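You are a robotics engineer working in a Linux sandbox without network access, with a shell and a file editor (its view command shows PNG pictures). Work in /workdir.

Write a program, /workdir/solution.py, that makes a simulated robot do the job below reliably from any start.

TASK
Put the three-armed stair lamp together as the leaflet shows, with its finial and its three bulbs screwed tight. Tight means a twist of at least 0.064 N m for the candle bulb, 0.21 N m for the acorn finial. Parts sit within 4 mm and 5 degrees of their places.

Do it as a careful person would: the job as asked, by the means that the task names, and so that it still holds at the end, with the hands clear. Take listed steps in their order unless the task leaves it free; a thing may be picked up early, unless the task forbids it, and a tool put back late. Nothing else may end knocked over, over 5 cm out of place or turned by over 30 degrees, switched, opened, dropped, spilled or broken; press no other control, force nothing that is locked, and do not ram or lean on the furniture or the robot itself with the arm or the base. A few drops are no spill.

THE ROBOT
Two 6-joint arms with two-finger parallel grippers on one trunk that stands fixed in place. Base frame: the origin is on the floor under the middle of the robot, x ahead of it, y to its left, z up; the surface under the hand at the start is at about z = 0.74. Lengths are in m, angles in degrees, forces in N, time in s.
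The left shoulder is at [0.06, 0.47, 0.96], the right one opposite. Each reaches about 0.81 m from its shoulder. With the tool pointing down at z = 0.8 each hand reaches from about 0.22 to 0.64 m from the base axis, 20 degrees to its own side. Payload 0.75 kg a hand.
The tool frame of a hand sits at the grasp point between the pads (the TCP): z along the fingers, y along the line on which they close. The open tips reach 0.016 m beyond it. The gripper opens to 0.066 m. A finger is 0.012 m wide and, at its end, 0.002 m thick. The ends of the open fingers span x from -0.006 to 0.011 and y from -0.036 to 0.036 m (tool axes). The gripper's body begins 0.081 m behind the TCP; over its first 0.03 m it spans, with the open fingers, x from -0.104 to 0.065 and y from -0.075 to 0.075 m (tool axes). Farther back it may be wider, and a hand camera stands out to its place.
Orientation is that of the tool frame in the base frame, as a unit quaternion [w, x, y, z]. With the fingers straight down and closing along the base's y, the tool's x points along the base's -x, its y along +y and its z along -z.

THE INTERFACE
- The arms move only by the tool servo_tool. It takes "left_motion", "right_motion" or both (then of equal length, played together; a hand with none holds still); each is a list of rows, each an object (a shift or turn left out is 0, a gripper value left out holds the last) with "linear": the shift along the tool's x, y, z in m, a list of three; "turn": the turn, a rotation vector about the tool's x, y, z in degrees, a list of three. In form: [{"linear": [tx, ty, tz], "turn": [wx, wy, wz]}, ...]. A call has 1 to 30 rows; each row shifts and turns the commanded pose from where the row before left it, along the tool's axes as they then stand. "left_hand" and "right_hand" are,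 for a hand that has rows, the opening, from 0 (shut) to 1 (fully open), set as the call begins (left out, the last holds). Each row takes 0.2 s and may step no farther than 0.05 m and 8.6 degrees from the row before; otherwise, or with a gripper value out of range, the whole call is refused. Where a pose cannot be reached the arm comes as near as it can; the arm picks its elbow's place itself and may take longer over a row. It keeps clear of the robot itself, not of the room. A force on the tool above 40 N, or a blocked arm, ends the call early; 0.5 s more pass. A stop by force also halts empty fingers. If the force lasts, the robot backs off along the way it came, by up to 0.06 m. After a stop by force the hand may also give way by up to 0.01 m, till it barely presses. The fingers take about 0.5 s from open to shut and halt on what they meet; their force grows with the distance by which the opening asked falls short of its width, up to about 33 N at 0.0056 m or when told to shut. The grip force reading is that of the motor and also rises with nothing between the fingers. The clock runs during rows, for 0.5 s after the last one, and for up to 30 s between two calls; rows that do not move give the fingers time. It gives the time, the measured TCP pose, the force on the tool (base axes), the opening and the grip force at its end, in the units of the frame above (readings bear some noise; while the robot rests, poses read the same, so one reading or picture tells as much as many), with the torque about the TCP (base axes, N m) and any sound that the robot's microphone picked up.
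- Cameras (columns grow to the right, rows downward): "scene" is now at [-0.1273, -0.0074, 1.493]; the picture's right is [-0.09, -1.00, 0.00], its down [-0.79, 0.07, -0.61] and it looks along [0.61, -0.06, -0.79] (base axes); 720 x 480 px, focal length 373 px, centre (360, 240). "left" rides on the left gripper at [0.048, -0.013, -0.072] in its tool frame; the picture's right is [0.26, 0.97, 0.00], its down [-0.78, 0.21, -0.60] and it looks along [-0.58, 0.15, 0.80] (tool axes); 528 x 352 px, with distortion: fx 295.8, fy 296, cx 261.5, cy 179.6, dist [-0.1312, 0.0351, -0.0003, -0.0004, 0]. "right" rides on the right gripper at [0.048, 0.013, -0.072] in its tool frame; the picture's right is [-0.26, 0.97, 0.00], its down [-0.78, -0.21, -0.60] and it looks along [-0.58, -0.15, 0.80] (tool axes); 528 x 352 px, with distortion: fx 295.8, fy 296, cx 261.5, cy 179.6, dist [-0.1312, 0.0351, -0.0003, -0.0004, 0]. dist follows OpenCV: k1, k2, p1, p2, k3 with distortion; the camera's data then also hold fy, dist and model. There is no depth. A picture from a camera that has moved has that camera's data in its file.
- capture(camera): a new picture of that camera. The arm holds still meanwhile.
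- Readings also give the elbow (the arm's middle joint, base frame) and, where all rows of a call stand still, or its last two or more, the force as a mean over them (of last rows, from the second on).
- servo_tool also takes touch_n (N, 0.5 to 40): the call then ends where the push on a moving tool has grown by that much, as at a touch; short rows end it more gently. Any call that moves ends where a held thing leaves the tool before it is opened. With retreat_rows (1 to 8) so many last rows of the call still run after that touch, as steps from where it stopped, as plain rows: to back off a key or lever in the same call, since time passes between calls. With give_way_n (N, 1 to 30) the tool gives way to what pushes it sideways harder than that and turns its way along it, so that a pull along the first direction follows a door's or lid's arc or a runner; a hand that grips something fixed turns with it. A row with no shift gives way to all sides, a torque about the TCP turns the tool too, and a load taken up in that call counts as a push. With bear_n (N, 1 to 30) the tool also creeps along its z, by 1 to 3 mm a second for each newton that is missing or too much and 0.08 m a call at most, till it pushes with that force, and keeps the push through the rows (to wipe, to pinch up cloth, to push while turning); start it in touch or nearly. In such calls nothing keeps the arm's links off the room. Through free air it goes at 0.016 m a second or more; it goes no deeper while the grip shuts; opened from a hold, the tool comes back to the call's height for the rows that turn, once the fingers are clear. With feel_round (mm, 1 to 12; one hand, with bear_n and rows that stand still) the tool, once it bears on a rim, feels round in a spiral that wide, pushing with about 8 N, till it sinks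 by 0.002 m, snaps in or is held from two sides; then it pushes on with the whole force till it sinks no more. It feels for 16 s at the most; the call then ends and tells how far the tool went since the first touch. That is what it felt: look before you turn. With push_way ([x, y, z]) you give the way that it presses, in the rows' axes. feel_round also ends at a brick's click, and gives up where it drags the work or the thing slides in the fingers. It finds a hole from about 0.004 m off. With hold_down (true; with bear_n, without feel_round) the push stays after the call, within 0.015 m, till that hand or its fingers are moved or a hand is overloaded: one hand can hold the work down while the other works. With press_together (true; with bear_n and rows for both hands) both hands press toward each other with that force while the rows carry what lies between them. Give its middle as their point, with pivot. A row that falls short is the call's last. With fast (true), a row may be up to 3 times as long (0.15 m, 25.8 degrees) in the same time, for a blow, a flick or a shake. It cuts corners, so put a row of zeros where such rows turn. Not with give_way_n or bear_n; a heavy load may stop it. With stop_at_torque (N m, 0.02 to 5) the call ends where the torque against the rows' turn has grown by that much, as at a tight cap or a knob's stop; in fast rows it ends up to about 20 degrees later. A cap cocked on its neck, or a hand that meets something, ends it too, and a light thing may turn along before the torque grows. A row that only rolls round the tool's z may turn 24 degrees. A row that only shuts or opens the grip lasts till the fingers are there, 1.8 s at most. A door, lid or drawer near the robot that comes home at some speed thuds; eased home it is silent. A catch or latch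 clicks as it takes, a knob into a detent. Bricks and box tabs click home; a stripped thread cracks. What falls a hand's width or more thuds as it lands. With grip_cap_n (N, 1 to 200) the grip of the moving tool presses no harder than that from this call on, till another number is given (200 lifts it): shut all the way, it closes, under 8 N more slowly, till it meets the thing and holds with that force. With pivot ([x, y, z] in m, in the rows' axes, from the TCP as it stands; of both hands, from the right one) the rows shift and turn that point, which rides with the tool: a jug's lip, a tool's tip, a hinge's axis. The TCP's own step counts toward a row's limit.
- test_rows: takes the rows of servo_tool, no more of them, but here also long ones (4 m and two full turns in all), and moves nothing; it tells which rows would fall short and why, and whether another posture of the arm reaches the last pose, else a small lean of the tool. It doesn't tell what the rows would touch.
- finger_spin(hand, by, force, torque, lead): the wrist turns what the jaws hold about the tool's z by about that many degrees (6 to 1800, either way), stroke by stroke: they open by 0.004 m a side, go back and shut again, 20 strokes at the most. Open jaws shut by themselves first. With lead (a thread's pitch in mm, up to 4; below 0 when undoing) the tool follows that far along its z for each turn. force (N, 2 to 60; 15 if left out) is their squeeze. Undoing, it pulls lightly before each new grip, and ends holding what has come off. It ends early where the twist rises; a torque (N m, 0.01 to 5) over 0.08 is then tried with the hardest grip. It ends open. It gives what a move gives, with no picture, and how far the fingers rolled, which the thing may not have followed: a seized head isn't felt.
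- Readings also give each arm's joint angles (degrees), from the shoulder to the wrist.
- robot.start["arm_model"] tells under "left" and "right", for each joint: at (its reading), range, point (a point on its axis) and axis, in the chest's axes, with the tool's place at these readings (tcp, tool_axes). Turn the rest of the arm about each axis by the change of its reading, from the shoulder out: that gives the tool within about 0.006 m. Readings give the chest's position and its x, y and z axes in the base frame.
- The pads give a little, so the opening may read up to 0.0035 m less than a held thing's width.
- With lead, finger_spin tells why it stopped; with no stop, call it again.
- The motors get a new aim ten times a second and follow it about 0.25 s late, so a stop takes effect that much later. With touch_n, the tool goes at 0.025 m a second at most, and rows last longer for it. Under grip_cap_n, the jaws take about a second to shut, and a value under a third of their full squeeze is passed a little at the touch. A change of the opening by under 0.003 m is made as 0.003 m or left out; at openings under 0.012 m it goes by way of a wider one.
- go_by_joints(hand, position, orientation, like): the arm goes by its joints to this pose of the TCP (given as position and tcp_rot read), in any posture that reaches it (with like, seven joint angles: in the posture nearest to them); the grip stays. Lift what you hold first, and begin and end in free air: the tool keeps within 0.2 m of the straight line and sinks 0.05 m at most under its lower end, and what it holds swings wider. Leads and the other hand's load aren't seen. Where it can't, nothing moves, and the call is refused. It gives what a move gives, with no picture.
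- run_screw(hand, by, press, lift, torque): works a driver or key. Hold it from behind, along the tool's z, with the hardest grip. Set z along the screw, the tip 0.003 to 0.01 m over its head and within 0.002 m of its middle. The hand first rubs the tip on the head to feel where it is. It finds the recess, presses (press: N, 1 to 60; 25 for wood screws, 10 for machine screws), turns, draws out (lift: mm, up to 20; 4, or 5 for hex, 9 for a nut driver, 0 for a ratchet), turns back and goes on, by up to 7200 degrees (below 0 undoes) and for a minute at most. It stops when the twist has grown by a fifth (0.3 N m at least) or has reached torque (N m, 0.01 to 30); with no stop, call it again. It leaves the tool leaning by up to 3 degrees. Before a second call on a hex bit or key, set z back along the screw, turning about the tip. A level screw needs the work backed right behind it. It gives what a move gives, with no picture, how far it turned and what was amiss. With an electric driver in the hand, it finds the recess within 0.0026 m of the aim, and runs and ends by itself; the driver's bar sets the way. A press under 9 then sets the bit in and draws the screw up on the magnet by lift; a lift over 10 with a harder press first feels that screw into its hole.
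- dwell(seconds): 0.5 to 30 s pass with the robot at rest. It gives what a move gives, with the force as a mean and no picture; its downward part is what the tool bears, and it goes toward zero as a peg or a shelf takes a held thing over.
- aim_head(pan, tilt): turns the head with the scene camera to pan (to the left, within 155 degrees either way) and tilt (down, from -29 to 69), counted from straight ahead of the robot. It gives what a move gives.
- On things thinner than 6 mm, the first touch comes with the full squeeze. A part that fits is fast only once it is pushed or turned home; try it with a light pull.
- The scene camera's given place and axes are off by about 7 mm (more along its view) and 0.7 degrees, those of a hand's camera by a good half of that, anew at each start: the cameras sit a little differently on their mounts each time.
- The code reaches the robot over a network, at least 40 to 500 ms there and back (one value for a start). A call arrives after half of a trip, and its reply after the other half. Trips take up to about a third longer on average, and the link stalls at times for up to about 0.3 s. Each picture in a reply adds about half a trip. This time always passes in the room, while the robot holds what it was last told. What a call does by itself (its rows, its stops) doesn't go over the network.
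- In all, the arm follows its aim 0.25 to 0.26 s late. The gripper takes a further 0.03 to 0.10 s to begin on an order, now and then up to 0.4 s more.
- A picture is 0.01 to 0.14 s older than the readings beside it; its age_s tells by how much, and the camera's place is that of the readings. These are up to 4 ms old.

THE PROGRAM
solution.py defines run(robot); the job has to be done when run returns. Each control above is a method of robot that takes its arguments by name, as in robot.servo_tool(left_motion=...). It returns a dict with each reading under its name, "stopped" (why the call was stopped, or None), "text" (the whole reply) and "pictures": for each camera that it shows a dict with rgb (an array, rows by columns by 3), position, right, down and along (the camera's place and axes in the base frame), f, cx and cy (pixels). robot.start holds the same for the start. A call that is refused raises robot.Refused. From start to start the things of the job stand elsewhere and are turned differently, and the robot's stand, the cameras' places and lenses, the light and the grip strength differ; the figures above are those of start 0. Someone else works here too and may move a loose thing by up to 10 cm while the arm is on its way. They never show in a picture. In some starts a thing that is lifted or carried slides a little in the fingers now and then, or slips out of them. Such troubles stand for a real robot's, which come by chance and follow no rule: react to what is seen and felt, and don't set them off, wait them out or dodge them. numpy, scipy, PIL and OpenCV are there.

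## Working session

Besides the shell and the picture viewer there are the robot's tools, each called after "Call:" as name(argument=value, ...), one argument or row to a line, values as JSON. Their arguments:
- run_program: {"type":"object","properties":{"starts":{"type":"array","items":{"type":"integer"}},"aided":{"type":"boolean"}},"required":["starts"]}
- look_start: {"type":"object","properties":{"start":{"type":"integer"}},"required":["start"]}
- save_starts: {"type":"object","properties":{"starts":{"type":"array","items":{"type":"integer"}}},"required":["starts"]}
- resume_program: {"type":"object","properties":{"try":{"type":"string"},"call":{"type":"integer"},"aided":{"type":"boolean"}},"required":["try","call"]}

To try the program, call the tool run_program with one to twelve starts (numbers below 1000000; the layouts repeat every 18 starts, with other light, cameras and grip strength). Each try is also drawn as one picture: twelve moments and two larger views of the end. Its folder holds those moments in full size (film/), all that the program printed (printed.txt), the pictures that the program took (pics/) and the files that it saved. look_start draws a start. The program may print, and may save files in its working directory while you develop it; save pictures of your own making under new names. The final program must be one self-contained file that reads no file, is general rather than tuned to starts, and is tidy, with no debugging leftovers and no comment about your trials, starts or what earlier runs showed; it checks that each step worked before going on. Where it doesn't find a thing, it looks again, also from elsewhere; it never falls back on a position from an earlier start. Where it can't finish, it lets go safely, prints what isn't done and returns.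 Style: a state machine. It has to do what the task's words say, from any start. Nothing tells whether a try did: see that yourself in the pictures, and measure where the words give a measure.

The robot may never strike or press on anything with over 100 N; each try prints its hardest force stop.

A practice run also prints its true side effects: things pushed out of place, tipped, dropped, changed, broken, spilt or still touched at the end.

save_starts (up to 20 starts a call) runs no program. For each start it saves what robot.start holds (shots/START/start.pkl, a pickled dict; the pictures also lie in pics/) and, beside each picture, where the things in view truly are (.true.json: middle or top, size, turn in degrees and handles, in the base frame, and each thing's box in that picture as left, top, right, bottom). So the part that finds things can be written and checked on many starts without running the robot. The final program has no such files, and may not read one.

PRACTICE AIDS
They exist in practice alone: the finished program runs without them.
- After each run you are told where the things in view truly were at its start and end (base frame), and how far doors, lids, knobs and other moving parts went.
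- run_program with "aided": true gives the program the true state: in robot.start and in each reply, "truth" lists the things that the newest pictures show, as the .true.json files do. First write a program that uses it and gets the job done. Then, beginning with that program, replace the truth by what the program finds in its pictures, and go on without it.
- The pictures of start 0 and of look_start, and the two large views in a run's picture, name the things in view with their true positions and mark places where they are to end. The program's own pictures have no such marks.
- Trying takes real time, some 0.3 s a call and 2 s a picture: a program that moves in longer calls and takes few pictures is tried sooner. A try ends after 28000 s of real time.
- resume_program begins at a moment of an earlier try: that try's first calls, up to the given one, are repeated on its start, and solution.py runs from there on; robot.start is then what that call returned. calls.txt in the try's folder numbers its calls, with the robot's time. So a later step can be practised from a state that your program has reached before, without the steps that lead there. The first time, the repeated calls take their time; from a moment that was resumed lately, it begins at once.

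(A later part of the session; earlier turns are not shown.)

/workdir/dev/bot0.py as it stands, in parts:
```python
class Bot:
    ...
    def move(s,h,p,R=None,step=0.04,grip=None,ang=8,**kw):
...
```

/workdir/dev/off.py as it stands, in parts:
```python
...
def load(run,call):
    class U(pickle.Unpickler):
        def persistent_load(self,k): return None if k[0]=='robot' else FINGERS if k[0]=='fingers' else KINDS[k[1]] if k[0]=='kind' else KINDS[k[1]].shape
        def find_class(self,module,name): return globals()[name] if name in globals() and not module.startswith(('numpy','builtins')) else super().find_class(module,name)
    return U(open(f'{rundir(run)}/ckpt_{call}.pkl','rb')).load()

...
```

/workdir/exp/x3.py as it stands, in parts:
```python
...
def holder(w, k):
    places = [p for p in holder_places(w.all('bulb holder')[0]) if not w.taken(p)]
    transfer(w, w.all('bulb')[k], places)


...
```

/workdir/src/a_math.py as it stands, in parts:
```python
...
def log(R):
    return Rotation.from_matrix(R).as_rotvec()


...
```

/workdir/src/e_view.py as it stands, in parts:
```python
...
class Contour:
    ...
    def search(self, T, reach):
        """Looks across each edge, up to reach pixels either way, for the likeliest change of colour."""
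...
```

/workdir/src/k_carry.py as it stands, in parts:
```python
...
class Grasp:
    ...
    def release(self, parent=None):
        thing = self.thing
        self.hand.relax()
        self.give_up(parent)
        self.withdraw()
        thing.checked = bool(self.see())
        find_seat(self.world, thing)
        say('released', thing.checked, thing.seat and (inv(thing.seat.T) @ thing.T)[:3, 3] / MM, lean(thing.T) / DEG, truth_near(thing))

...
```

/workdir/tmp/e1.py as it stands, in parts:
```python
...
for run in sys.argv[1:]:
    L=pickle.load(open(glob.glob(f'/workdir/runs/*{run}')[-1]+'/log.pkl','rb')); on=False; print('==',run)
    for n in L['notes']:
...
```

Call:
run_program(
  starts=[42,45,47,39],
  aided=true,
)

```text
start 42: the program ran to its end; ended at 1518 s after 989 calls; force stops 0; side effects: none; picture: runs/021_start42/film.png
truly, at the start (base frame, m): lamp foot middle [0.492, -0.005, 0.834], turned -99.0 degrees; lamp arm middle [0.416, 0.457, 0.759], turned -101.0 degrees; fluted shade middle [0.58, -0.196, 0.78], turned 145.0 degrees; lamp arm middle [0.585, 0.418, 0.771], turned 168.0 degrees; fluted shade middle [0.339, -0.21, 0.78], turned -61.0 degrees; lamp arm middle [0.514, 0.215, 0.785], turned 2.0 degrees; fluted shade middle [0.478, -0.452, 0.78], turned -169.0 degrees; hub cover middle [0.365, 0.249, 0.754], turned -149.0 degrees; turned column middle [0.307, 0.388, 0.77], turned 160.0 degrees; candle bulb middle [0.323, -0.365, 0.753], turned 103.0 degrees; candle bulb middle [0.534, -0.321, 0.753], turned -10.0 degrees; candle bulb middle [0.334, -0.037, 0.753], turned -89.0 degrees; acorn finial middle [0.331, 0.1, 0.754], turned 144.0 degrees; bulb holder middle [0.44, -0.25, 0.75], turned -90.0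 degrees; arm holder middle [0.506, 0.295, 0.757], turned -88.0 degrees; leaflet middle [0.693, 0.131, 0.873], turned -89.0 degrees
truly, at the end (base frame, m): lamp foot middle [0.327, 0.096, 0.834], turned -98.0 degrees; lamp arm middle [0.4, 0.086, 0.823], turned -8.0 degrees; fluted shade middle [0.58, -0.196, 0.78], turned 145.0 degrees; lamp arm middle [0.299, 0.165, 0.824], turned 112.0 degrees; fluted shade middle [0.339, -0.21, 0.78], turned -61.0 degrees; lamp arm middle [0.281, 0.038, 0.823], turned -128.0 degrees; fluted shade middle [0.478, -0.452, 0.78], turned -169.0 degrees; hub cover middle [0.316, 0.5, 0.754], turned -99.0 degrees; turned column middle [0.307, 0.388, 0.77], turned 160.0 degrees; candle bulb middle [0.323, -0.365, 0.753], turned 103.0 degrees; candle bulb middle [0.534, -0.321, 0.753], turned -10.0 degrees; candle bulb middle [0.376, 0.35, 0.753], turned -67.0 degrees; acorn finial middle [0.298, 0.321, 0.754], turned -135.0 degrees; bulb holder middle [0.44, -0.25, 0.75], turned -90.0 degrees; arm holder middle [0.505, 0.295, 0.757], turned -89.0 degrees
Setback: the fingers did not close on the finial as they should.
Not done: shade, shade, shade, cover, bulb, bulb, bulb, column, finial.

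start 45: the program ran to its end; ended at 1349 s after 970 calls; force stops 0; side effects: none; picture: runs/021_start45/film.png
truly, at the start (base frame, m): lamp foot middle [0.498, 0.066, 0.834], turned -100.0 degrees; lamp arm middle [0.444, 0.505, 0.771], turned 42.0 degrees; fluted shade middle [0.526, -0.126, 0.78], turned 11.0 degrees; lamp arm middle [0.47, 0.339, 0.785], turned -16.0 degrees; fluted shade middle [0.422, -0.416, 0.78], turned -81.0 degrees; lamp arm middle [0.448, 0.262, 0.785], turned -16.0 degrees; fluted shade middle [0.691, -0.336, 0.78], turned -44.0 degrees; hub cover middle [0.33, 0.017, 0.754], turned -82.0 degrees; turned column middle [0.608, 0.377, 0.77], turned -19.0 degrees; candle bulb middle [0.631, -0.231, 0.753], turned -69.0 degrees; candle bulb middle [0.376, -0.093, 0.753], turned 72.0 degrees; candle bulb middle [0.522, -0.332, 0.753], turned 49.0 degrees; acorn finial middle [0.314, -0.211, 0.754], turned 9.0 degrees; bulb holder middle [0.44, -0.25, 0.75], turned -90.0 degrees; arm holder middle [0.465, 0.34, 0.757], turned -106.0 degrees; leaflet middle [0.704, 0.03, 0.873], turned -90.0 degrees
truly, at the end (base frame, m): lamp foot middle [0.335, 0.103, 0.834], turned -97.0 degrees; lamp arm middle [0.306, 0.171, 0.824], turned 113.0 degrees; fluted shade middle [0.526, -0.126, 0.78], turned 11.0 degrees; lamp arm middle [0.408, 0.094, 0.823], turned -7.0 degrees; fluted shade middle [0.422, -0.416, 0.78], turned -81.0 degrees; lamp arm middle [0.29, 0.044, 0.824], turned -127.0 degrees; fluted shade middle [0.691, -0.336, 0.78], turned -44.0 degrees; hub cover middle [0.535, -0.228, 0.754], turned -127.0 degrees; turned column middle [0.608, 0.377, 0.77], turned -19.0 degrees; candle bulb middle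 [0.631, -0.231, 0.753], turned -69.0 degrees; candle bulb middle [0.371, -0.092, 0.753], turned 152.0 degrees; candle bulb middle [0.522, -0.332, 0.753], turned 49.0 degrees; acorn finial middle [0.314, -0.211, 0.754], turned 9.0 degrees; arm holder middle [0.46, 0.342, 0.757], turned -106.0 degrees; bulb holder middle [0.44, -0.25, 0.75], turned -90.0 degrees
Setback: the left hand was stopped: stopped in row 8 (left hand): the held thing left the tool; the commanded pose is now the measured one.
Not done: shade, shade, shade, cover, bulb, bulb, bulb, column, finial.

start 47: the program ran to its end; ended at 1223 s after 880 calls; force stops 0; side effects: none; picture: runs/021_start47/film.png
truly, at the start (base frame, m): lamp foot middle [0.413, 0.089, 0.834], turned 88.0 degrees; lamp arm middle [0.495, 0.467, 0.763], turned -72.0 degrees; fluted shade middle [0.358, -0.08, 0.78], turned 3.0 degrees; lamp arm middle [0.507, 0.318, 0.785], turned -1.0 degrees; fluted shade middle [0.554, -0.215, 0.78], turned 153.0 degrees; lamp arm middle [0.505, 0.238, 0.785], turned -1.0 degrees; fluted shade middle [0.348, -0.42, 0.78], turned 53.0 degrees; hub cover middle [0.353, 0.274, 0.754], turned -93.0 degrees; turned column middle [0.294, 0.093, 0.77], turned -70.0 degrees; candle bulb middle [0.484, -0.02, 0.753], turned -102.0 degrees; candle bulb middle [0.457, -0.069, 0.753], turned 138.0 degrees; candle bulb middle [0.735, -0.26, 0.753], turned 132.0 degrees; acorn finial middle [0.355, -0.202, 0.754], turned 28.0 degrees; bulb holder middle [0.44, -0.25, 0.75], turned -90.0 degrees; arm holder middle [0.501, 0.318, 0.757], turned -91.0 degrees; leaflet middle [0.688, 0.058, 0.873], turned -90.0 degrees
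truly, at the end (base frame, m): lamp foot middle [0.334, 0.078, 0.834], turned 81.0 degrees; lamp arm middle [0.36, 0.009, 0.824], turned -69.0 degrees; fluted shade middle [0.314, -0.288, 0.78], turned -27.0 degrees; lamp arm middle [0.38, 0.135, 0.823], turned 51.0 degrees; fluted shade middle [0.554, -0.215, 0.78], turned 153.0 degrees; lamp arm middle [0.26, 0.089, 0.823], turned 171.0 degrees; fluted shade middle [0.348, -0.42, 0.78], turned 53.0 degrees; hub cover middle [0.353, 0.274, 0.754], turned -93.0 degrees; turned column middle [0.539, -0.11, 0.77], turned -98.0 degrees; candle bulb middle [0.484, -0.02, 0.753], turned -102.0 degrees; candle bulb middle [0.457, -0.069, 0.753], turned 138.0 degrees; candle bulb middle [0.735, -0.26, 0.753], turned 132.0 degrees; acorn finial middle [0.355, -0.202, 0.754], turned 28.0 degrees; arm holder middle [0.501, 0.318, 0.757], turned -92.0 degrees; bulb holder middle [0.44, -0.25, 0.75], turned -90.0 degrees
Setback: the arm is not where it was.
Not done: shade, shade, shade, cover, bulb, bulb, bulb, column, finial.

start 39: the program ran to its end; ended at 1122 s after 665 calls; force stops 0; side effects: none; picture: runs/021_start39/film.png
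truly, at the start (base frame, m): lamp foot middle [0.478, -0.056, 0.834], turned -175.0 degrees; lamp arm middle [0.534, 0.471, 0.771], turned 132.0 degrees; fluted shade middle [0.587, -0.435, 0.78], turned -66.0 degrees; lamp arm middle [0.5, 0.308, 0.785], turned -3.0 degrees; fluted shade middle [0.323, -0.21, 0.78], turned -28.0 degrees; lamp arm middle [0.495, 0.228, 0.785], turned -3.0 degrees; fluted shade middle [0.474, -0.44, 0.78], turned -93.0 degrees; hub cover middle [0.388, 0.108, 0.754], turned 29.0 degrees; turned column middle [0.355, 0.347, 0.77], turned -175.0 degrees; candle bulb middle [0.33, -0.085, 0.753], turned 153.0 degrees; candle bulb middle [0.61, -0.324, 0.753], turned -8.0 degrees; candle bulb middle [0.327, -0.362, 0.753], turned 149.0 degrees; acorn finial middle [0.618, -0.235, 0.754], turned -15.0 degrees; bulb holder middle [0.44, -0.25, 0.75], turned -90.0 degrees; leaflet middle [0.686, 0.054, 0.873], turned -91.0 degrees; arm holder middle [0.494, 0.308, 0.757], turned -93.0 degrees
truly, at the end (base frame, m): lamp foot middle [0.339, 0.081, 0.834], turned -167.0 degrees; lamp arm middle [0.268, 0.102, 0.823], turned 163.0 degrees; fluted shade middle [0.587, -0.435, 0.78], turned -66.0 degrees; lamp arm middle [0.327, 0.482, 0.759], turned -32.0 degrees; fluted shade middle [0.323, -0.21, 0.78], turned -28.0 degrees; lamp arm middle [0.393, 0.132, 0.824], turned 43.0 degrees; fluted shade middle [0.474, -0.44, 0.78], turned -93.0 degrees; hub cover middle [0.525, -0.186, 0.754], turned 98.0 degrees; turned column middle [0.355, 0.347, 0.77], turned -175.0 degrees; candle bulb middle [0.33, -0.085, 0.753], turned 153.0 degrees; candle bulb middle [0.61, -0.324, 0.753], turned -8.0 degrees; candle bulb middle [0.327, -0.362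, 0.753], turned 149.0 degrees; acorn finial middle [0.618, -0.235, 0.754], turned -15.0 degrees; arm holder middle [0.492, 0.309, 0.757], turned -94.0 degrees; bulb holder middle [0.44, -0.25, 0.75], turned -90.0 degrees
Setback: no free way for the left hand.
Setback: the right hand was stopped: stopped in row 6 (right hand): the held thing left the tool; the commanded pose is now the measured one.
Setback: the arm does not find its way in.
Setback: the arm cannot be set down as it is held.
Not done: shade, shade, shade, arm, cover, bulb, bulb, bulb, column, finial.
```

```bash
cd /workdir; for r in 42 45 47 39; do echo == $r; python3 dev/lg.py 021_start$r | grep -E "TRIAL|LOWERED|TR |TROUBLE|put arm on foot" | sed 's/  */ /g' | cut -c1-150; done
```

```text
== 42
60 TROUBLE the fingers did not close on the finial as they should
467 put arm on foot [296.97 196.9 857.22] cost 1.31 [ 47.7 15.8 115.87 24.92 28.35 -43.52]
481 TRIAL (9, True, 1.5) True corner [ 0.44 -0.86 15.71] end [-0.37 -0.16 9.98] true z 10 tilt 1 yaw 0 (believed -0.2, 0.3)
494 TRIAL (9, False, 0) True corner [ 0.75 -0.42 16.07] end [-0.48 -0.27 10.67] true z 10 tilt 2 yaw 0 (believed -0.0, 0.6)
507 TRIAL (9, True, 0) True corner [ 0.63 -0.43 16.05] end [-0.39 0.25 10.38] true z 10 tilt 1 yaw 0 (believed -0.2, 0.1)
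520 TRIAL (12, True, 1.5) True corner [ 0.8 -0.64 16.81] end [-0.51 0.03 11.26] true z 10 tilt 2 yaw 0 (believed -0.1, 0.2)
534 TRIAL (7, True, 1.5) True corner [ 0.41 0.01 17.07] end [-0.25 -0.12 10.91] true z 10 tilt 2 yaw 0 (believed 0.0, 0.1)
547 TRIAL (9, True, 1.5) True corner [ 0.71 -0.45 15.55] end [-0.45 -0.09 10.52] true z 9 tilt 3 yaw 0 (believed -0.5, 0.4)
550 LOWERED 9.7 true z 8 tilt 2 yaw 0 (believed -0.0, 0.4) in hand [-0. 0.02 0. 0.37 0.14 -0.36]
582 put arm on foot [253.87 13.17 857.3 ] cost 2.17 [ 63.64 34.98 81.27 -16.64 74.04 117.32]
598 TRIAL (9, True, 1.5) False corner [ 2.38 -1.91 18.9 ] end [ 1.82 -1.56 21.64] true z 22 tilt 1 yaw 0 (believed -0.8, 0.4)
611 TRIAL (9, False, 0) True corner [ 2.14 -1.69 19.09] end [-0.13 0.37 9.84] true z 10 tilt 1 yaw 1 (believed -0.0, 0.1)
625 TRIAL (9, True, 0) False corner [ 2.54 0.73 19.57] end [ 1.49 5.07 21.83] true z 22 tilt 0 yaw 1 (believed 0.0, 1.3)
628 TR no room to set the arm in as it is held
628 TRIAL (12, True, 1.5) False corner None end [ 0.89 -2.5 31.46] true z 31 tilt 1 yaw 2 (believed 0.6, 0.5)
641 TRIAL (7, True, 1.5) True corner [ 0.99 0.34 16.53] end [-0.17 0.08 10.02] true z 9 tilt 1 yaw 0 (believed -0.2, 0.3)
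656 TRIAL (9, True, 1.5) False corner [ 2.13 -2.08 19.06] end [ 1.91 -1.09 21.91] true z 21 tilt 1 yaw 0 (believed -1.1, 0.3)
671 TRIAL (9, True, 1.5) False corner [ 2.32 -1.81 18.92] end [ 1.67 -1.42 21.97] true z 21 tilt 2 yaw 0 (believed -0.5, 0.5)
687 TRIAL (9, True, 1.5) True corner [ 1.61 -3.33 19.1 ] end [ 0.02 0.54 10.37] true z 9 tilt 2 yaw 0 (believed -0.4, 0.4)
690 LOWERED 10.25 true z 9 tilt 2 yaw 1 (believed -0.1, 0.6) in hand [-0.01 -0.29 -0. 0.69 0.08 0.88]
880 put arm on foot [434.47 68.37 857.39] cost 2.08 [ 45.74 47.99 58.1 16.64 95.98 -149.11]
893 TRIAL (9, True, 1.5) False corner [ 0.85 0.02 18.91] end [ 0.58 0.1 20.65] true z 20 tilt 0 yaw 1 (believed -0.1, 0.7)
906 TRIAL (9, False, 0) True corner [ 1.04 -0.17 18.54] end [ 0.33 0.16 13.98] true z 13 tilt 1 yaw 1 (believed 0.2, 0.4)
919 TRIAL (9, True, 0) True corner [-0.65 1.79 21.51] end [ 0.62 0.04 16.5 ] true z 15 tilt 1 yaw 1 (believed 0.2, 0.3)
934 TRIAL (12, True, 1.5) True corner [ 0.36 6.07 19.63] end [-1.94 7.16 12.83] true z 10 tilt 2 yaw -1 (believed 0.1, 1.1)
946 TRIAL (7, True, 1.5) False corner [ 1.04 0.7 19.44] end [-0.33 2.23 22.47] true z 20 tilt 3 yaw 2 (believed 0.0, 0.5)
961 TRIAL (9, True, 1.5) True corner [ 1.59 0.33 18.17] end [ 0.26 1.73 11.55] true z 8 tilt 3 yaw 0 (believed -0.1, 0.2)
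964 LOWERED 11.74 true z 9 tilt 3 yaw 0 (believed 0.3, 0.2) in hand [-0. 0.21 0. -0.59 0.08 1.28]
== 45
104 TROUBLE the left hand was stopped: stopped in row 8 (left hand): the held thing left the tool; the commanded pose is now the measured one
149 put arm on foot [303.32 192.61 857.27] cost 1.4 [ 47.36 16.87 114.01 26.13 27.66 -47.22]
163 TRIAL (9, True, 1.5) False corner [-0.17 -1.39 19.22] end [-5.01 -2.24 21.45] true z 21 tilt 1 yaw 0 (believed -0.6, 1.8)
176 TRIAL (9, False, 0) False corner [-0.82 -3.13 18.88] end [-2.47 -2.88 21.31] true z 22 tilt 0 yaw 1 (believed -0.0, 0.9)
189 TRIAL (9, True, 0) True corner [ 0.03 0.23 17.75] end [-0.22 0.21 11.08] true z 12 tilt 1 yaw 0 (believed -0.1, 0.1)
204 TRIAL (12, True, 1.5) True corner [ 1.98 -1.38 18.13] end [-1.72 1.68 11.04] true z 11 tilt 0 yaw -1 (believed -0.5, 0.1)
217 TRIAL (7, True, 1.5) True corner [-0.23 0.99 16.73] end [-1. 1.22 10.67] true z 10 tilt 1 yaw -1 (believed -0.3, 0.5)
232 TRIAL (9, True, 1.5) False corner [-0.09 -1.91 18.86] end [-4.12 -2.53 21.47] true z 20 tilt 2 yaw -1 (believed -0.4, 1.7)
245 TRIAL (9, True, 1.5) True corner [-0.37 -0.52 18.39] end [-0.76 1.34 10.56] true z 10 tilt 1 yaw -1 (believed -0.3, 0.2)
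248 LOWERED 10.75 true z 10 tilt 1 yaw 0 (believed -0.1, 0.5) in hand [0. 0.12 0. 1.41 0.31 0.95]
614 put arm on foot [255.72 9.08 857.51] cost 1.47 [ 65.58 37.08 78.47 -21.22 74.48 118.58]
637 TRIAL (9, True, 1.5) False corner [ 2.99 -2.25 19.64] end [ 2.96 -1.82 22.48] true z 20 tilt 2 yaw 0 (believed -0.2, 0.5)
649 TRIAL (9, False, 0) True corner [ 2.31 -1.96 19.51] end [ 0.03 0.37 11.03] true z 9 tilt 2 yaw 1 (believed 0.4, 0.5)
664 TRIAL (9, True, 0) False corner [ 2.77 -1.82 19.82] end [ 2.56 -1.41 22.61] true z 20 tilt 2 yaw 0 (believed -0.5, 0.7)
678 TRIAL (12, True, 1.5) True corner [ 1.83 0.41 19.17] end [ 0.34 0.32 11.48] true z 9 tilt 2 yaw 0 (believed -0.0, 0.4)
691 TRIAL (7, True, 1.5) True corner [ 0.64 -0.57 19.73] end [ 0.53 -0.18 11.51] true z 9 tilt 3 yaw 0 (believed 0.2, 0.3)
703 TRIAL (9, True, 1.5) True corner [ 0.95 0.04 19.46] end [ 0.58 0.2 11.4 ] true z 8 tilt 3 yaw 0 (believed 0.1, 0.5)
706 LOWERED 11.62 true z 9 tilt 2 yaw 0 (believed 0.0, 0.7) in hand [-0. -0.01 0. 0.57 0.12 1.61]
864 put arm on foot [437.5 59.45 857.36] cost 2.23 [ 47.11 45.49 61.56 13.44 88.37 -149.9 ]
878 TRIAL (9, True, 1.5) True corner [ 0.17 -0.35 20.89] end [-1.74 4.54 14.62] true z 13 tilt 2 yaw -1 (believed 0.1, 0.5)
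891 TRIAL (9, False, 0) True corner [ 0.57 -0.28 19.62] end [-1.15 2.95 11.95] true z 11 tilt 1 yaw -1 (believed 0.2, 0.3)
904 TRIAL (9, True, 0) False corner [-0.22 -1. 20.97] end [ 0.22 -1.11 22.18] true z 20 tilt 3 yaw 0 (believed 0.3, 0.4)
918 TRIAL (12, True, 1.5) False corner [ 3.31 16.8 21.31] end [ 3.71 9.97 21.8 ] true z 18 tilt 5 yaw -2 (believed 0.2, 0.2)
930 TRIAL (7, True, 1.5) True corner [-2.44 3.3 20.61] end [ 0.77 0.11 15.16] true z 11 tilt 5 yaw 0 (believed -0.2, 0.3)
944 TRIAL (9, True, 1.5) True corner [ 1.55 5.41 21.24] end [ 0.6 1.8 16.07] true z 12 tilt 5 yaw -1 (believed -0.4, 0.2)
947 LOWERED 12.03 true z 9 tilt 3 yaw 0 (believed 0.3, 0.2) in hand [-0. 0.6 -0. -1.33 0.12 1.57]
== 47
142 put arm on foot [224.48 100.97 857.32] cost 1.32 [ 65.24 21.33 106.77 -29.03 40.96 78.38]
162 TRIAL (9, True, 1.5) True corner [ 1.51 0.17 15.37] end [-0.98 1.58 11.51] true z 8 tilt 3 yaw 0 (believed -0.4, 0.3)
174 TRIAL (9, False, 0) True corner [ 0.92 0.73 15.46] end [-0.88 2.11 10.42] true z 7 tilt 3 yaw 0 (believed -0.3, 0.1)
188 TRIAL (9, True, 0) True corner [ 1.32 0.28 15.78] end [ 0.67 0.64 10.58] true z 7 tilt 3 yaw 0 (believed -0.4, 0.1)
201 TRIAL (12, True, 1.5) True corner [ 1.39 -0.08 16.39] end [ 0.31 0.21 10.96] true z 8 tilt 3 yaw 0 (believed -0.4, 0.5)
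213 TRIAL (7, True, 1.5) True corner [ 0.82 0.04 15.96] end [-0.04 0.85 11.12] true z 8 tilt 3 yaw 1 (believed -0.3, 0.3)
227 TRIAL (9, True, 1.5) True corner [ 0.97 0.37 16.22] end [ 0.29 0.51 10.79] true z 8 tilt 3 yaw 0 (believed -0.5, 0.3)
230 LOWERED 10.85 true z 8 tilt 2 yaw 1 (believed -0.4, 0.7) in hand [-0. -0.16 0.01 -0.1 0.26 1.17]
266 put arm on foot [403.63 158.83 857.7 ] cost 1.05 [ 41.32 30.26 90.44 30.78 61.46 -100.87]
280 TRIAL (9, True, 1.5) True corner [ 2.1 -0.39 17.87] end [ 0.71 -0.05 12.75] true z 8 tilt 4 yaw 0 (believed -0.5, 0.1)
293 TRIAL (9, False, 0) True corner [ 3. -3.51 19.78] end [ 0.76 -0.05 13.41] true z 9 tilt 4 yaw 0 (believed -0.2, 0.3)
308 TRIAL (9, True, 0) True corner [ 2.9 -2.97 19.88] end [ 1. 0.32 12.96] true z 9 tilt 4 yaw 0 (believed -0.5, 0.5)
322 TRIAL (12, True, 1.5) True corner [ 1.49 0.02 18.79] end [ 0.43 0.66 13.52] true z 9 tilt 4 yaw 0 (believed -0.5, 0.3)
338 TRIAL (7, True, 1.5) True corner [ 1.28 1.14 19.85] end [ 0.73 1.41 12.97] true z 9 tilt 4 yaw 0 (believed -0.4, 0.2)
353 TRIAL (9, True, 1.5) True corner [ 1.31 1.38 18.81] end [ 0.91 1.37 13.16] true z 9 tilt 4 yaw 0 (believed -0.4, 0.4)
356 LOWERED 7.86 true z 6 tilt 2 yaw 0 (believed -0.3, 0.2) in hand [ 0. 0.38 0.01 -0.98 0.33 -2.48]
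771 put arm on foot [370.56 -25.63 857.55] cost 3.9 [ 52.7 45.4 62.56 30.48 60.6 -64.79]
789 TRIAL (9, True, 1.5) True corner [ 1.04 -0.15 15.73] end [0.65 0.19 9.17] true z 9 tilt 1 yaw 0 (believed -0.6, 0.0)
803 TRIAL (9, False, 0) True corner [ 1.73 -0.26 15.11] end [0.83 0.19 8.81] true z 8 tilt 1 yaw 0 (believed -0.2, 0.4)
816 TRIAL (9, True, 0) True corner [ 1.27 0.09 17.04] end [0.81 0.82 9.06] true z 8 tilt 1 yaw 0 (believed 0.0, 0.3)
819 TR no room to set the arm in as it is held
819 TRIAL (12, True, 1.5) False corner None end [ 1.72 -1.94 27.6 ] true z 27 tilt 1 yaw 1 (believed 0.3, 0.6)
833 TRIAL (7, True, 1.5) True corner [ 1.37 0.01 15.45] end [0.93 0.84 9.04] true z 8 tilt 1 yaw 0 (believed -0.1, 0.2)
847 TRIAL (9, True, 1.5) True corner [ 1.5 -0.18 15.37] end [0.8 1.51 9.47] true z 9 tilt 1 yaw -1 (believed -0.2, 0.3)
850 LOWERED 9.07 true z 8 tilt 1 yaw 0 (believed -1.2, 0.3) in hand [ 0. -0.14 0. 1.49 -0.18 -0.07]
858 TROUBLE the arm is not where it was
== 39
128 put arm on foot [235.93 131.05 857.26] cost 1.25 [ 63.93 18.37 111.81 -32. 32.19 62.95]
128 TROUBLE no free way for the left hand
129 put arm on foot [235.93 131.05 857.26] cost 2.22 [ 63.93 18.37 111.82 -32.01 32.19 62.94]
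148 TRIAL (9, True, 1.5) True corner [ 1.25 0.46 18.12] end [-0.75 1.51 11.19] true z 11 tilt 1 yaw 0 (believed -0.1, 0.3)
163 TRIAL (9, False, 0) True corner [ 1.54 -0.18 16.06] end [-1.67 2.18 10.3 ] true z 10 tilt 0 yaw 0 (believed -0.1, 0.1)
177 TRIAL (9, True, 0) True corner [ 1.28 0.04 16.05] end [0.39 0.95 9.92] true z 9 tilt 1 yaw 0 (believed -0.1, 0.2)
190 TRIAL (12, True, 1.5) True corner [ 1.3 2.34 17.64] end [ 0.11 3.83 11.01] true z 9 tilt 2 yaw 0 (believed 0.0, 0.3)
202 TRIAL (7, True, 1.5) True corner [ 1.5 0.05 16.8 ] end [1.16 0.63 9.37] true z 8 tilt 2 yaw -1 (believed -0.2, 0.1)
216 TRIAL (9, True, 1.5) True corner [ 1.45 0.2 16.49] end [0.75 0.77 9.18] true z 7 tilt 2 yaw 0 (believed -0.1, 0.4)
219 LOWERED 9.55 true z 7 tilt 2 yaw 0 (believed -0.1, 0.3) in hand [-0. -0.16 0. 0.37 0.4 0.1 ]
252 put arm on foot [418.95 154.19 857.57] cost 1.28 [ 42.82 33.25 85.98 24.72 64.24 -108.57]
264 TRIAL (9, True, 1.5) True corner [ 0.53 -0.44 17.47] end [-0.56 0.02 9.71] true z 10 tilt 0 yaw 0 (believed -0.1, 0.1)
278 TRIAL (9, False, 0) True corner [ 2.33 -2.65 19.12] end [0.2 0.49 9.65] true z 10 tilt 1 yaw 0 (believed -0.0, 0.4)
292 TRIAL (9, True, 0) True corner [ 0.61 -0.17 17.46] end [-0.21 0.58 9.87] true z 10 tilt 1 yaw 1 (believed 0.3, 0.5)
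308 TRIAL (12, True, 1.5) True corner [ 1.74 0.07 18.53] end [-0.2 1.72 9.79] true z 9 tilt 1 yaw 0 (believed -0.2, 0.2)
324 TRIAL (7, True, 1.5) True corner [ 2.31 -0.08 17.8 ] end [ 1.69 0.71 15.22] true z 9 tilt 7 yaw 0 (believed -0.8, 0.2)
341 TRIAL (9, True, 1.5) True corner [ 2.44 -0.2 17.04] end [ 1.21 0.75 14.36] true z 10 tilt 6 yaw 0 (believed -0.4, 0.7)
344 LOWERED 10.09 true z 8 tilt 2 yaw 0 (believed -0.7, 0.6) in hand [ 0. 0.13 0.01 0.21 -0.02 0.26]
409 TROUBLE the right hand was stopped: stopped in row 6 (right hand): the held thing left the tool; the commanded pose is now the measured one
581 put arm on foot [363.61 -22.94 857.63] cost 17.55 [49.15 53.4 49.8 28.97 76.6 84.55]
639 TROUBLE the arm does not find its way in
646 TROUBLE the arm cannot be set down as it is held
```

```bash
cd /workdir
cat > dev/brief.py <<'E'
# brief.py RUN...: takes, puts, releases, troubles
import pickle,glob,sys,re
for run in sys.argv[1:]:
    L=pickle.load(open(glob.glob(f'/workdir/runs/*{run}')[-1]+'/log.pkl','rb')); print('\n==',run,len(L['calls']),end='')
    for n in L['notes']:
        if n[0]!='say': continue
        s=re.sub(r' +',' ',n[2]).replace('[ ','[')
        if s.startswith('take'): m=re.match(r'take (\w+ \d+) (\w)\w+ pitch (\S+) yaw (\S+) cost (\S+)',s); print(f'\n{n[1]} {m[1]} {m[2]} p{float(m[3]):.0f} y{float(m[4]):.0f} c{m[5]}',end='')
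        elif s.startswith('put '): m=re.match(r'put \w+ on (.*?) \[(\S+) (\S+) .*?cost (\S+)',s); print(f' ->{m[1]}({float(m[2]):.0f},{float(m[3]):.0f}) c{m[4]}',end='')
        elif s.startswith('released'): m=re.match(r'released (\w)\w+ (None|\[.*?\]) (\S+) (.*)',s); t=re.search(r'\], \S+, (\d+),',m[4]); print(f' rel{m[1]} {m[2] if m[2]!="None" else ""} lean {float(m[3]):.0f}/{t[1] if t else "?"}',end='')
        elif s.startswith('TROUBLE'): print(f' !!{n[1]} {s[8:70]}',end='')
        elif s.startswith('site'): print(f'\n{n[1]} {s}',end='')
        elif s.startswith('STATE survey'): print(f' [survey {n[1]}]',end='')
        elif s.startswith('twists'): print(' tw',s[7:],end='')
        elif s.startswith('pushed'): print(' push',s[7:s.index(']')+1],end='')
        elif s.startswith('Traceback'): print('\n'+s[-600:])
print()
E
python3 dev/brief.py 021_start42 021_start45 021_start47 021_start39
```

```text
== 021_start42 989
49 site [330. 60.] cost 14.11 False ['bulb', 'finial']
49 finial 15 l p0 y0 c0.15 !!60 the fingers did not close on the finial as they should
66 site [330. 60.] cost 14.22 False ['bulb', 'finial']
66 bulb 13 l p-82 y180 c0.58 ->None(412,355) c0.28 relT  lean 87/86
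95 site [330. 60.] cost 11.78 False ['finial']
95 finial 15 l p82 y0 c0.72 ->None(287,338) c1.17 relT  lean 89/90
121 site [330. 60.] cost 9.3 False []
121 foot 3 r p30 y60 c0.3 relT  lean 0/0
148 site [330. 100.] cost 10.28 False ['cover']
148 cover 10 l p0 y330 c0.0 ->None(315,505) c0.0 relT  lean 0/0
178 site [330. 100.] cost 7.79 False []
178 foot 3 r p30 y90 c0.31 relT  lean 0/0
224 site [330. 90.] cost 6.98 False []
224 foot 3 r p30 y75 c0.3 relT  lean 0/0
248 site [330. 90.] cost 6.84 False []
248 foot 3 r p30 y75 c0.3 relT  lean 0/0
260 site [330. 90.] cost 6.85 False []
260 foot 3 r p30 y75 c0.3 relT  lean 0/0
271 site [330. 90.] cost 6.86 False []
271 foot 3 r p30 y75 c0.3 relT  lean 0/0
283 site [330. 90.] cost 6.85 False []
283 foot 3 r p30 y75 c0.3 relT  lean 0/0
297 site [330. 90.] cost 6.85 False []
297 foot 3 r p30 y75 c0.3 relT  lean 0/0
308 site [330. 90.] cost 6.86 False []
308 foot 3 r p30 y75 c0.3 relT  lean 0/0
322 site [330. 90.] cost 6.87 False []
322 foot 3 r p30 y75 c0.3 relT  lean 0/0
333 site [330. 90.] cost 6.86 False []
333 foot 3 r p30 y75 c0.3 relT  lean 0/0
344 site [330. 90.] cost 6.86 False []
344 foot 3 r p30 y75 c0.3 relT  lean 0/0
355 site [330. 90.] cost 6.86 False []
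355 foot 3 r p30 y75 c0.3 relT  lean 0/0
366 site [330. 90.] cost 6.87 False []
366 foot 3 r p30 y75 c0.3 relT  lean 0/0
378 site [330. 90.] cost 6.87 False []
378 foot 3 r p30 y75 c0.3 relT  lean 0/0
389 site [330. 90.] cost 6.86 False []
389 foot 3 r p30 y75 c0.3 relT  lean 0/0
400 site [330. 90.] cost 6.87 False []
400 foot 3 r p30 y75 c0.3 relT  lean 0/0
411 site [330. 90.] cost 6.87 False []
411 foot 3 r p30 y75 c0.3 relT  lean 0/0
425 site [330. 90.] cost 6.88 False []
425 foot 3 r p30 y75 c0.3 relT  lean 0/0
455 site [328.52 92.74] cost 2.79 True []
455 arm 8 l p25 y180 c0.22 ->foot(297,197) c1.31 relT [0.67 -0.66 7.4 ] lean 1/2
555 arm 8 l p10 y180 c0.36 push [0.9 -0.79 1.25]
571 arm 9 l p20 y180 c0.98 ->foot(254,13) c2.17 relT [-0.65 2.3 9.48] lean 1/2
695 arm 9 r p15 y180 c0.45 push [1.11 3.88 0.56]
716 arm 7 l p-38 y135 c1.38 ->None(495,120) c0.69 relF  lean 1/57
749 arm 7 l p-52 y30 c1.25 ->None(495,120) c3.23 relF  lean 1/57
781 arm 7 l p-38 y285 c0.16 ->None(471,109) c0.75 relF  lean 0/57
813 arm 7 l p-38 y270 c0.51 ->None(460,85) c0.87 relF  lean 1/57
844 arm 7 l p-30 y90 c0.47 ->None(471,109) c0.47 relT  lean 1/0
870 arm 7 l p25 y180 c0.21 ->foot(434,68) c2.08 relT [0.55 -0.37 9.74] lean 1/3
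969 arm 7 l p10 y180 c0.55 push [3.07 -3.09 1.51]
== 021_start45 970
55 site [330. 90.] cost 9.88 False ['cover']
55 cover 10 r p0 y60 c0.0 ->None(525,-230) c0.0 relT  lean 0/0
83 site [330. 90.] cost 7.4 False []
83 foot 3 l p30 y345 c0.34 !!104 the left hand was stopped: stopped in row 8 (left hand): the h
112 site [330. 90.] cost 6.35 False []
112 foot 3 r p30 y60 c0.71 relT  lean 0/0
136 site [331.54 87.52] cost 2.5 True []
136 arm 8 l p25 y180 c1.12 ->foot(303,193) c1.4 relF [-0.52 0.46 10.55] lean 0/2
256 arm 8 l p10 y180 c0.36 push [1.02 -3.17 1.12]
274 arm 7 l p0 y270 c0.06 ->None(471,139) c0.06 relF  lean 1/57
303 arm 7 l p-22 y90 c0.63 ->None(471,139) c0.28 relF  lean 1/57
335 arm 7 l p-52 y285 c0.24 ->None(471,139) c1.41 relF  lean 0/57
363 arm 7 l p-52 y285 c0.1 ->None(471,139) c1.49 relF  lean 1/57
394 arm 7 l p-52 y285 c0.14 ->None(471,139) c1.55 relF  lean 1/57
422 arm 7 l p-52 y285 c0.14 ->None(471,139) c1.61 relF  lean 1/57
451 arm 7 l p-22 y90 c0.83 ->None(471,139) c0.28 relF  lean 0/57
483 arm 7 l p-52 y285 c0.27 ->None(471,139) c1.63 relF  lean 0/57
512 arm 7 l p-45 y270 c0.42 ->None(471,139) c1.49 relF  lean 1/57
544 arm 7 l p-22 y90 c0.75 ->None(471,139) c0.29 relF  lean 0/57
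575 arm 7 l p-22 y90 c0.85 ->None(471,139) c0.29 relT  lean 0/0
601 arm 7 l p25 y180 c0.21 ->foot(256,9) c1.47 relT [-1.66 1.9 11.05] lean 2/2
711 arm 7 l p10 y180 c0.46 push [0.67 0.44 1.1 ]
726 arm 9 l p0 y75 c0.06 ->None(460,115) c0.04 relF  lean 0/57
758 arm 9 l p-45 y285 c0.29 ->None(471,139) c1.02 relF  lean 1/57
790 arm 9 l p-22 y105 c0.63 ->None(471,139) c0.26 relF  lean 0/57
821 arm 9 l p-52 y285 c0.09 ->None(471,139) c1.31 relT  lean 0/0
850 arm 9 l p20 y180 c0.14 ->foot(438,59) c2.23 relT [0.87 0.14 11.84] lean 0/4
952 arm 9 l p10 y180 c0.55 push [0.17 -0.25 1.46]
== 021_start47 880
51 site [330. 80.] cost 12.4 False ['shade', 'column']
51 column 14 r p15 y60 c0.08 ->None(540,-110) c0.07 relT  lean 0/0
80 site [330. 80.] cost 9.89 False ['shade']
80 shade 5 r p0 y60 c0.01 ->None(315,-290) c0.01 relT  lean 0/0
108 site [330. 80.] cost 7.43 False []
108 foot 3 r p30 y0 c0.33 relT  lean 0/0
129 site [331.88 78.65] cost 2.28 True []
129 arm 9 l p25 y180 c1.01 ->foot(224,101) c1.32 relT [0.25 0.76 9.68] lean 0/2
235 arm 9 l p10 y180 c0.38 push [1.77 -1.79 0.75]
253 arm 7 l p25 y180 c1.03 ->foot(404,159) c1.05 relF [0.68 -0.16 7.39] lean 0/2
364 arm 7 l p10 y180 c0.44 push [-0.92 -1.15 0.9 ]
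380 arm 8 l p-38 y75 c0.09 ->None(380,-95) c0.8 relF  lean 0/57
414 arm 8 r p-38 y90 c0.33 ->None(345,-130) c0.48 relF  lean 1/57
440 arm 8 r p-22 y285 c0.7 ->None(310,-95) c0.18 relF  lean 1/57
470 arm 8 l p-38 y75 c0.14 ->None(380,-95) c0.81 relF  lean 0/57
505 arm 8 r p-38 y90 c0.32 ->None(345,-130) c0.58 relF  lean 1/57
535 arm 8 r p-38 y90 c0.61 ->None(345,-130) c0.63 relF  lean 1/57
563 arm 8 r p-38 y90 c0.23 ->None(345,-130) c0.6 relF  lean 1/57
591 arm 8 r p-22 y240 c0.74 ->None(310,-95) c0.19 relF  lean 0/57
621 arm 8 r p-38 y255 c0.44 ->None(321,-119) c0.58 relF  lean 0/57
649 arm 8 r p-22 y240 c0.84 ->None(310,-95) c0.18 relF  lean 0/57
676 arm 8 r p-30 y90 c0.43 ->None(345,-130) c0.38 relF  lean 0/57
704 arm 8 r p-22 y285 c0.71 ->None(310,-95) c0.18 relF  lean 1/57
735 arm 8 r p-38 y255 c0.44 ->None(345,-60) c0.77 relT  lean 0/0
760 arm 8 r p25 y180 c0.42 ->foot(371,-26) c3.9 relT [-0.48 -3.46 8.84] lean 1/2
855 arm 8 r p20 y180 c0.68 !!858 the arm is not where it was
862 arm 8 r p20 y180 c0.69 push [0.68 3.7 0.28]
== 021_start39 665
54 site [340. 90.] cost 11.32 False ['cover']
54 cover 10 r p30 y60 c0.3 ->None(525,-185) c0.54 relT  lean 0/0
86 site [340. 90.] cost 8.82 False []
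86 foot 3 r p30 y15 c0.3 relT  lean 0/0
112 site [336.75 90.81] cost 3.21 True []
112 arm 8 l p25 y180 c0.39 ->foot(236,131) c1.25 !!128 no free way for the left hand ->foot(236,131) c2.22 relT [2.86 0.97 8.29] lean 1/2
224 arm 8 l p10 y180 c0.45 push [2.16 -1.22 0.89]
242 arm 9 l p25 y180 c0.98 ->foot(419,154) c1.28 relT [0.85 0.16 10.17] lean 2/2
349 arm 9 l p10 y180 c0.43 push [0.64 0.23 0.25]
364 arm 7 l p-30 y240 c0.77 ->None(456,-59) c0.58 relF  lean 0/57
398 arm 7 r p-45 y75 c0.21 !!409 the right hand was stopped: stopped in row 6 (right hand): the
415 arm 7 r p-45 y75 c2.14 ->None(456,-59) c1.05 relF  lean 1/57
446 arm 7 r p-38 y300 c0.75 ->None(456,-59) c1.19 relF  lean 0/57
476 arm 7 r p-45 y75 c0.44 ->None(456,-59) c1.49 relF  lean 1/57
505 arm 7 r p-30 y285 c0.58 ->None(456,-59) c1.27 relF  lean 1/57
536 arm 7 r p-38 y75 c0.47 ->None(445,-35) c1.37 relF  lean 0/57
571 arm 7 l p-30 y120 c1.45 ->foot(364,-23) c17.55 !!639 the arm does not find its way in !!646 the arm cannot be set down as it is held ->None(369,481) c3.81 relF  lean 0/57
```

```bash
cd /workdir
grep -l "arm on arm holder" runs/*/log.pkl; for r in $(grep -l "arm on arm holder" runs/*/log.pkl | cut -d/ -f2); do python3 dev/lg.py $r | grep -A22 "put arm on arm holder" | cut -c1-150 | head -40; done | head -90
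```

```text
runs/016_start38/log.pkl
runs/016_start39/log.pkl
runs/017_start38/log.pkl
runs/017_start41/log.pkl
73 put arm on arm holder [516.28 368.79 815.11] cost 0.35 [  14.98   31.68   93.72   -6.96   50.09 -142.29]
79   seen [ 5.12  0.8  38.29] virtual [ 4.05 -0.05 38.42] tilt [-0.14 -3.02 -0.34] F [ 1.  -0.3  0.3] e 0.2
81   seen [ 1.73 -1.34 14.52] virtual [ 1.52 -2.35 14.77] tilt [-9.65 -9.5  -0.51] F [ 3.  -1.  -1.5] e 0.4
83   hover [ 2.67 -2.05  9.13] virtual [ 2.23 -2.05  9.24] tilt [ -9.96 -10.42  -0.37] F [ 0.1  0.5 -2. ] e 0.6
84   pressed [ 4.76 -3.72  4.07] virtual [ 3.12 -3.19  1.  ] tilt [-10.07 -11.05  -0.42] F [1.1 0.4 0. ] e 0.3
85   pressed [-0.19 -0.84  2.83] virtual [-2.28  2.25  0.51] tilt [-10.02 -10.19  -0.62] F [ 4.8 -1.  -3.7] e 0.6
86   seen [0.01 0.92 1.74] virtual [-1.59  3.33 -0.5 ] tilt [-10.4  -10.56  -1.6 ] F [ 4.8 -1.  -3.7] e 0.6
88   seen [ 0.25  0.35 -2.77] virtual [ 3.12 -0.27 -5.05] tilt [-0.26 -3.16 -0.53] F [-3.4  1.6 -1.1] e 0.8
89   seen [ 0.5   0.28 -3.06] virtual [ 3.14 -0.31 -5.38] tilt [-0.36 -3.12 -0.54] F [-3.4  1.6 -1.1] e 0.8
89 STATE let_go
93 released True [2.58 0.55 0.24] 3.88 [([0.481, 0.367, 0.786], 7.0, 5, [0.747, 0.824])]
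94 STATE choose_job
94 STATE inspect
97 find arm 9 0.69 [492.34 277.85 763.87]
97 STATE choose_job
97 site [350.  90.] cost 14.65 False ['bulb', 'bulb']
97 STATE take
97 take bulb 11 right pitch 82.5 yaw 0.0 cost 0.54 [54.47 53.55 61.69  3.86 67.01 12.58]
106 settled [ 0.16 -0.4  -0.14  0.48 -0.74  0.37]
107 grip 25.4 27.0
109 in hand [ 0.39 -0.3   0.19 -0.29  0.2   0.63] sag [-0.03  1.8   0.21 -0.07  0.26  0.09]
109 STATE set_down
109 put bulb on None [ 334.04 -240.96  750.96] cost 0.62 [ 39.72  31.26 106.97   2.62  44.56  -6.65]
403 put arm on arm holder [533.21 309.33 815.22] cost 2.33 [ 28.93  35.87  89.11 -29.41  50.53 -94.29]
406   seen [ 2.87  2.   35.87] virtual [ 1.68  2.18 36.05] tilt [ 2.36 -3.37  0.13] F [ 1.7 -0.1 -1.4] e 0.3
408   seen [ 2.87 -3.96 19.74] virtual [ 2.5  -3.23 19.76] tilt [ -9.42 -10.36  -0.59] F [ 3.7 -2.6 -2.2] e 0.5
412   hover [ 2.26 -3.27  9.02] virtual [ 1.82 -3.26  9.12] tilt [ -9.38 -10.73  -0.41] F [-2.6  1.2 -1. ] e 0.7
413   pressed [ 5.77 -4.7   2.26] virtual [ 3.12 -3.24  1.  ] tilt [ -9.62 -11.27  -0.74] F [-2.6  1.3  1.4] e 0.4
414   pressed [ 1.13 -1.43  0.1 ] virtual [-2.29  2.22  0.51] tilt [ -9.55 -10.75  -0.52] F [ 3.6 -3.  -2.9] e 0.7
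415   seen [-0.18 -1.57  3.4 ] virtual [-3.43  2.54  3.78] tilt [-11.25  -8.79  -1.13] F [ 3.6 -3.  -2.9] e 0.7
417   seen [ 2.23 -0.6  -1.17] virtual [ 1.46 -0.43 -2.54] tilt [-0.45 -1.17  0.57] F [-4.6  2.7  2.1] e 0.7
418   seen [ 2.18 -1.19 -1.08] virtual [ 1.43 -0.95 -2.46] tilt [-0.43 -1.11  0.91] F [-4.6  2.7  2.1] e 0.7
418 STATE let_go
422 released True [ 0.49 -0.07  1.62] 0.18 [([0.498, 0.307, 0.785], -3.0, 1, [0.751, 0.819])]
423 STATE choose_job
423 STATE take
423 take arm 8 left pitch -22.5 yaw 240.0 cost 0.97 [ 29.56  37.66  85.37 -28.97  56.27 -80.89]
430 settled [ 0.91  0.02 -0.63 -0.49  0.28  0.66]
431 grip 20.0 21.2
433 in hand [-0.35  0.4  -0.97  0.39  0.65  0.49] sag [ 0.06  1.64  0.9   0.37  0.03 -0.14]
433 STATE set_down
433 put arm on foot [344.05 -84.5  857.43] cost 5.03 [  69.41   50.3    53.8   -20.04   58.05 -130.25]
439   seen [ 3.24  1.42 43.26] virtual [ 3.9   1.71 44.5 ] tilt [ 0.64 -1.03  0.56] F [0.1 0.7 0.4] e 0.2
442   seen [ 2.75 -6.33 33.13] virtual [ 3.06 -5.64 32.82] tilt [ -9.92 -10.     0.4 ] F [ 2.4 -5.3 -2.7] e 0.8
447   hover [ 3.17 -2.79 23.67] virtual [ 3.29 -2.89 23.64] tilt [ -9.5  -10.83   0.5 ] F [ 1.7 -4.3  0.7] e 0.6
448   pressed [ 4.38 -5.28 14.83] virtual [ 3.22 -3.29 15.8 ] tilt [ -9.19 -11.19   0.07] F [ 1.5 -3.9  1. ] e 0.7
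71 put arm on arm holder [516.5  370.38 815.08] cost 0.34 [  15.38   33.     90.97   -7.9    53.94 -140.12]
75   seen [ 2.02  0.14 38.85] virtual [ 0.73 -0.77 38.79] tilt [ 0.   -0.91  0.67] F [-3.5  1.  -0.7] e 0.7
77   seen [ 2.95 -3.22 16.64] virtual [ 2.8  -3.92 16.63] tilt [-8.63 -8.55 -0.62] F [ 3.8 -2.  -2.7] e 0.5
81   hover [ 3.08 -3.08  8.56] virtual [ 2.67 -3.08  8.69] tilt [-9.05 -9.51 -0.25] F [ 1.7 -0.7  0. ] e 0.3
82   pressed [ 4.1  -3.39  3.45] virtual [ 3.12 -3.19  1.  ] tilt [ -9.19 -10.03  -0.22] F [ 0.8  0.3 -1. ] e 0.2
83   pressed [-0.86 -0.34  2.47] virtual [-2.28  2.25  0.51] tilt [-8.92 -9.12 -0.44] F [ 3.6 -0.8 -2.2] e 0.4
84   seen [-0.59  1.2   1.83] virtual [-1.27  2.86 -0.11] tilt [-9.05 -9.31 -1.23] F [ 3.6 -0.8 -2.2] e 0.4
86   seen [ 0.06  0.93 -2.82] virtual [ 3.64 -0.68 -3.95] tilt [-0.04 -2.66 -1.  ] F [-2.8  1.4 -0.6] e 0.6
87   seen [ 0.29  0.76 -3.04] virtual [ 3.75 -0.67 -4.21] tilt [-0.12 -2.72 -1.04] F [-2.8  1.4 -0.6] e 0.6
87 STATE let_go
91 released True [ -0.81 -12.73   0.38] 11.24 [([0.479, 0.361, 0.785], 5.0, 12, [0.745, 0.824])]
92 STATE choose_job
92 STATE inspect
95 find arm 9 0.7 [491.83 280.32 764.27]
95 STATE choose_job
95 site [350.  90.] cost 14.64 False ['bulb', 'bulb']
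95 STATE take
95 take bulb 13 left pitch -37.5 yaw 180.0 cost 2.91 [  39.57   45.82   96.63   58.1    58.68 -135.69]
103 settled [ 0.24 -0.1   0.06  0.18  0.04 -0.  ]
104 grip 25.4 27.0
106 in hand [-0.97 -0.28 -0.14 -0.49 -0.72  0.06] sag [ 0.05  1.18  0.52 -0.12 -0.42  0.05]
106 STATE trials
106 put bulb on bulb holder [439.28 -80.26 746.3 ] cost 0.71 [ 52.76  55.81  60.38  23.03  30.18 137.33]
66 put arm on arm holder [526.81 270.02 814.98] cost 0.25 [  23.41   41.14   75.59    0.02   62.58 -153.31]
69   seen [ 1.38  0.83 39.95] virtual [-1.57  1.41 39.97] tilt [ 0.61 -0.03  0.25] F [-4.1  1.1 -0.5] e 0.7
71   seen [ 4.67 -3.63 15.48] virtual [ 3.62 -3.63 15.55] tilt [-9.12 -8.81 -0.45] F [ 4.3 -2.5 -2.5] e 0.5
73   hover [ 3.62 -2.88  9.3 ] virtual [ 3.14 -2.86  9.47] tilt [-9.38 -9.33 -0.33] F [ 2.7 -0.9 -1.5] e 0.3
74   pressed [ 5.35 -3.89  4.07] virtual [ 3.13 -3.22  1.01] tilt [ -9.65 -10.26  -0.09] F [ 1.5 -1.   1. ] e 0.4
75   pressed [-1.44  1.1   2.17] virtual [-2.29  2.23  0.51] tilt [-9.39 -9.13 -0.18] F [ 4.2 -2.1 -3. ] e 0.5
76   seen [-0.71  1.76  2.23] virtual [-1.83  3.08  0.63] tilt [-9.2  -8.81 -0.41] F [ 4.2 -2.1 -3. ] e 0.5
78   seen [ 1.46  0.55 -1.93] virtual [ 0.78 -0.58 -4.45] tilt [ 0.26 -3.35  0.35] F [-3.6  2.4 -1.4] e 0.9
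79   seen [ 1.37  0.49 -1.89] virtual [ 0.71 -0.61 -4.42] tilt [ 0.07 -3.23  0.28] F [-3.6  2.4 -1.4] e 0.9
79 STATE let_go
83 released False [-1.11  2.38  4.72] 0.52 []
84 STATE choose_job
84 STATE inspect
87 find arm 7 0.55 [512.47 311.01 766.57]
87 find arm 7 0.63 [518.21 315.87 756.86]
87 STATE choose_job
87 STATE inspect
89 find arm 7 0.7 [511.18 309.96 766.93]
89 STATE choose_job
89 site [350.  70.] cost 11.97 False ['cover', 'bulb']
89 STATE take
```

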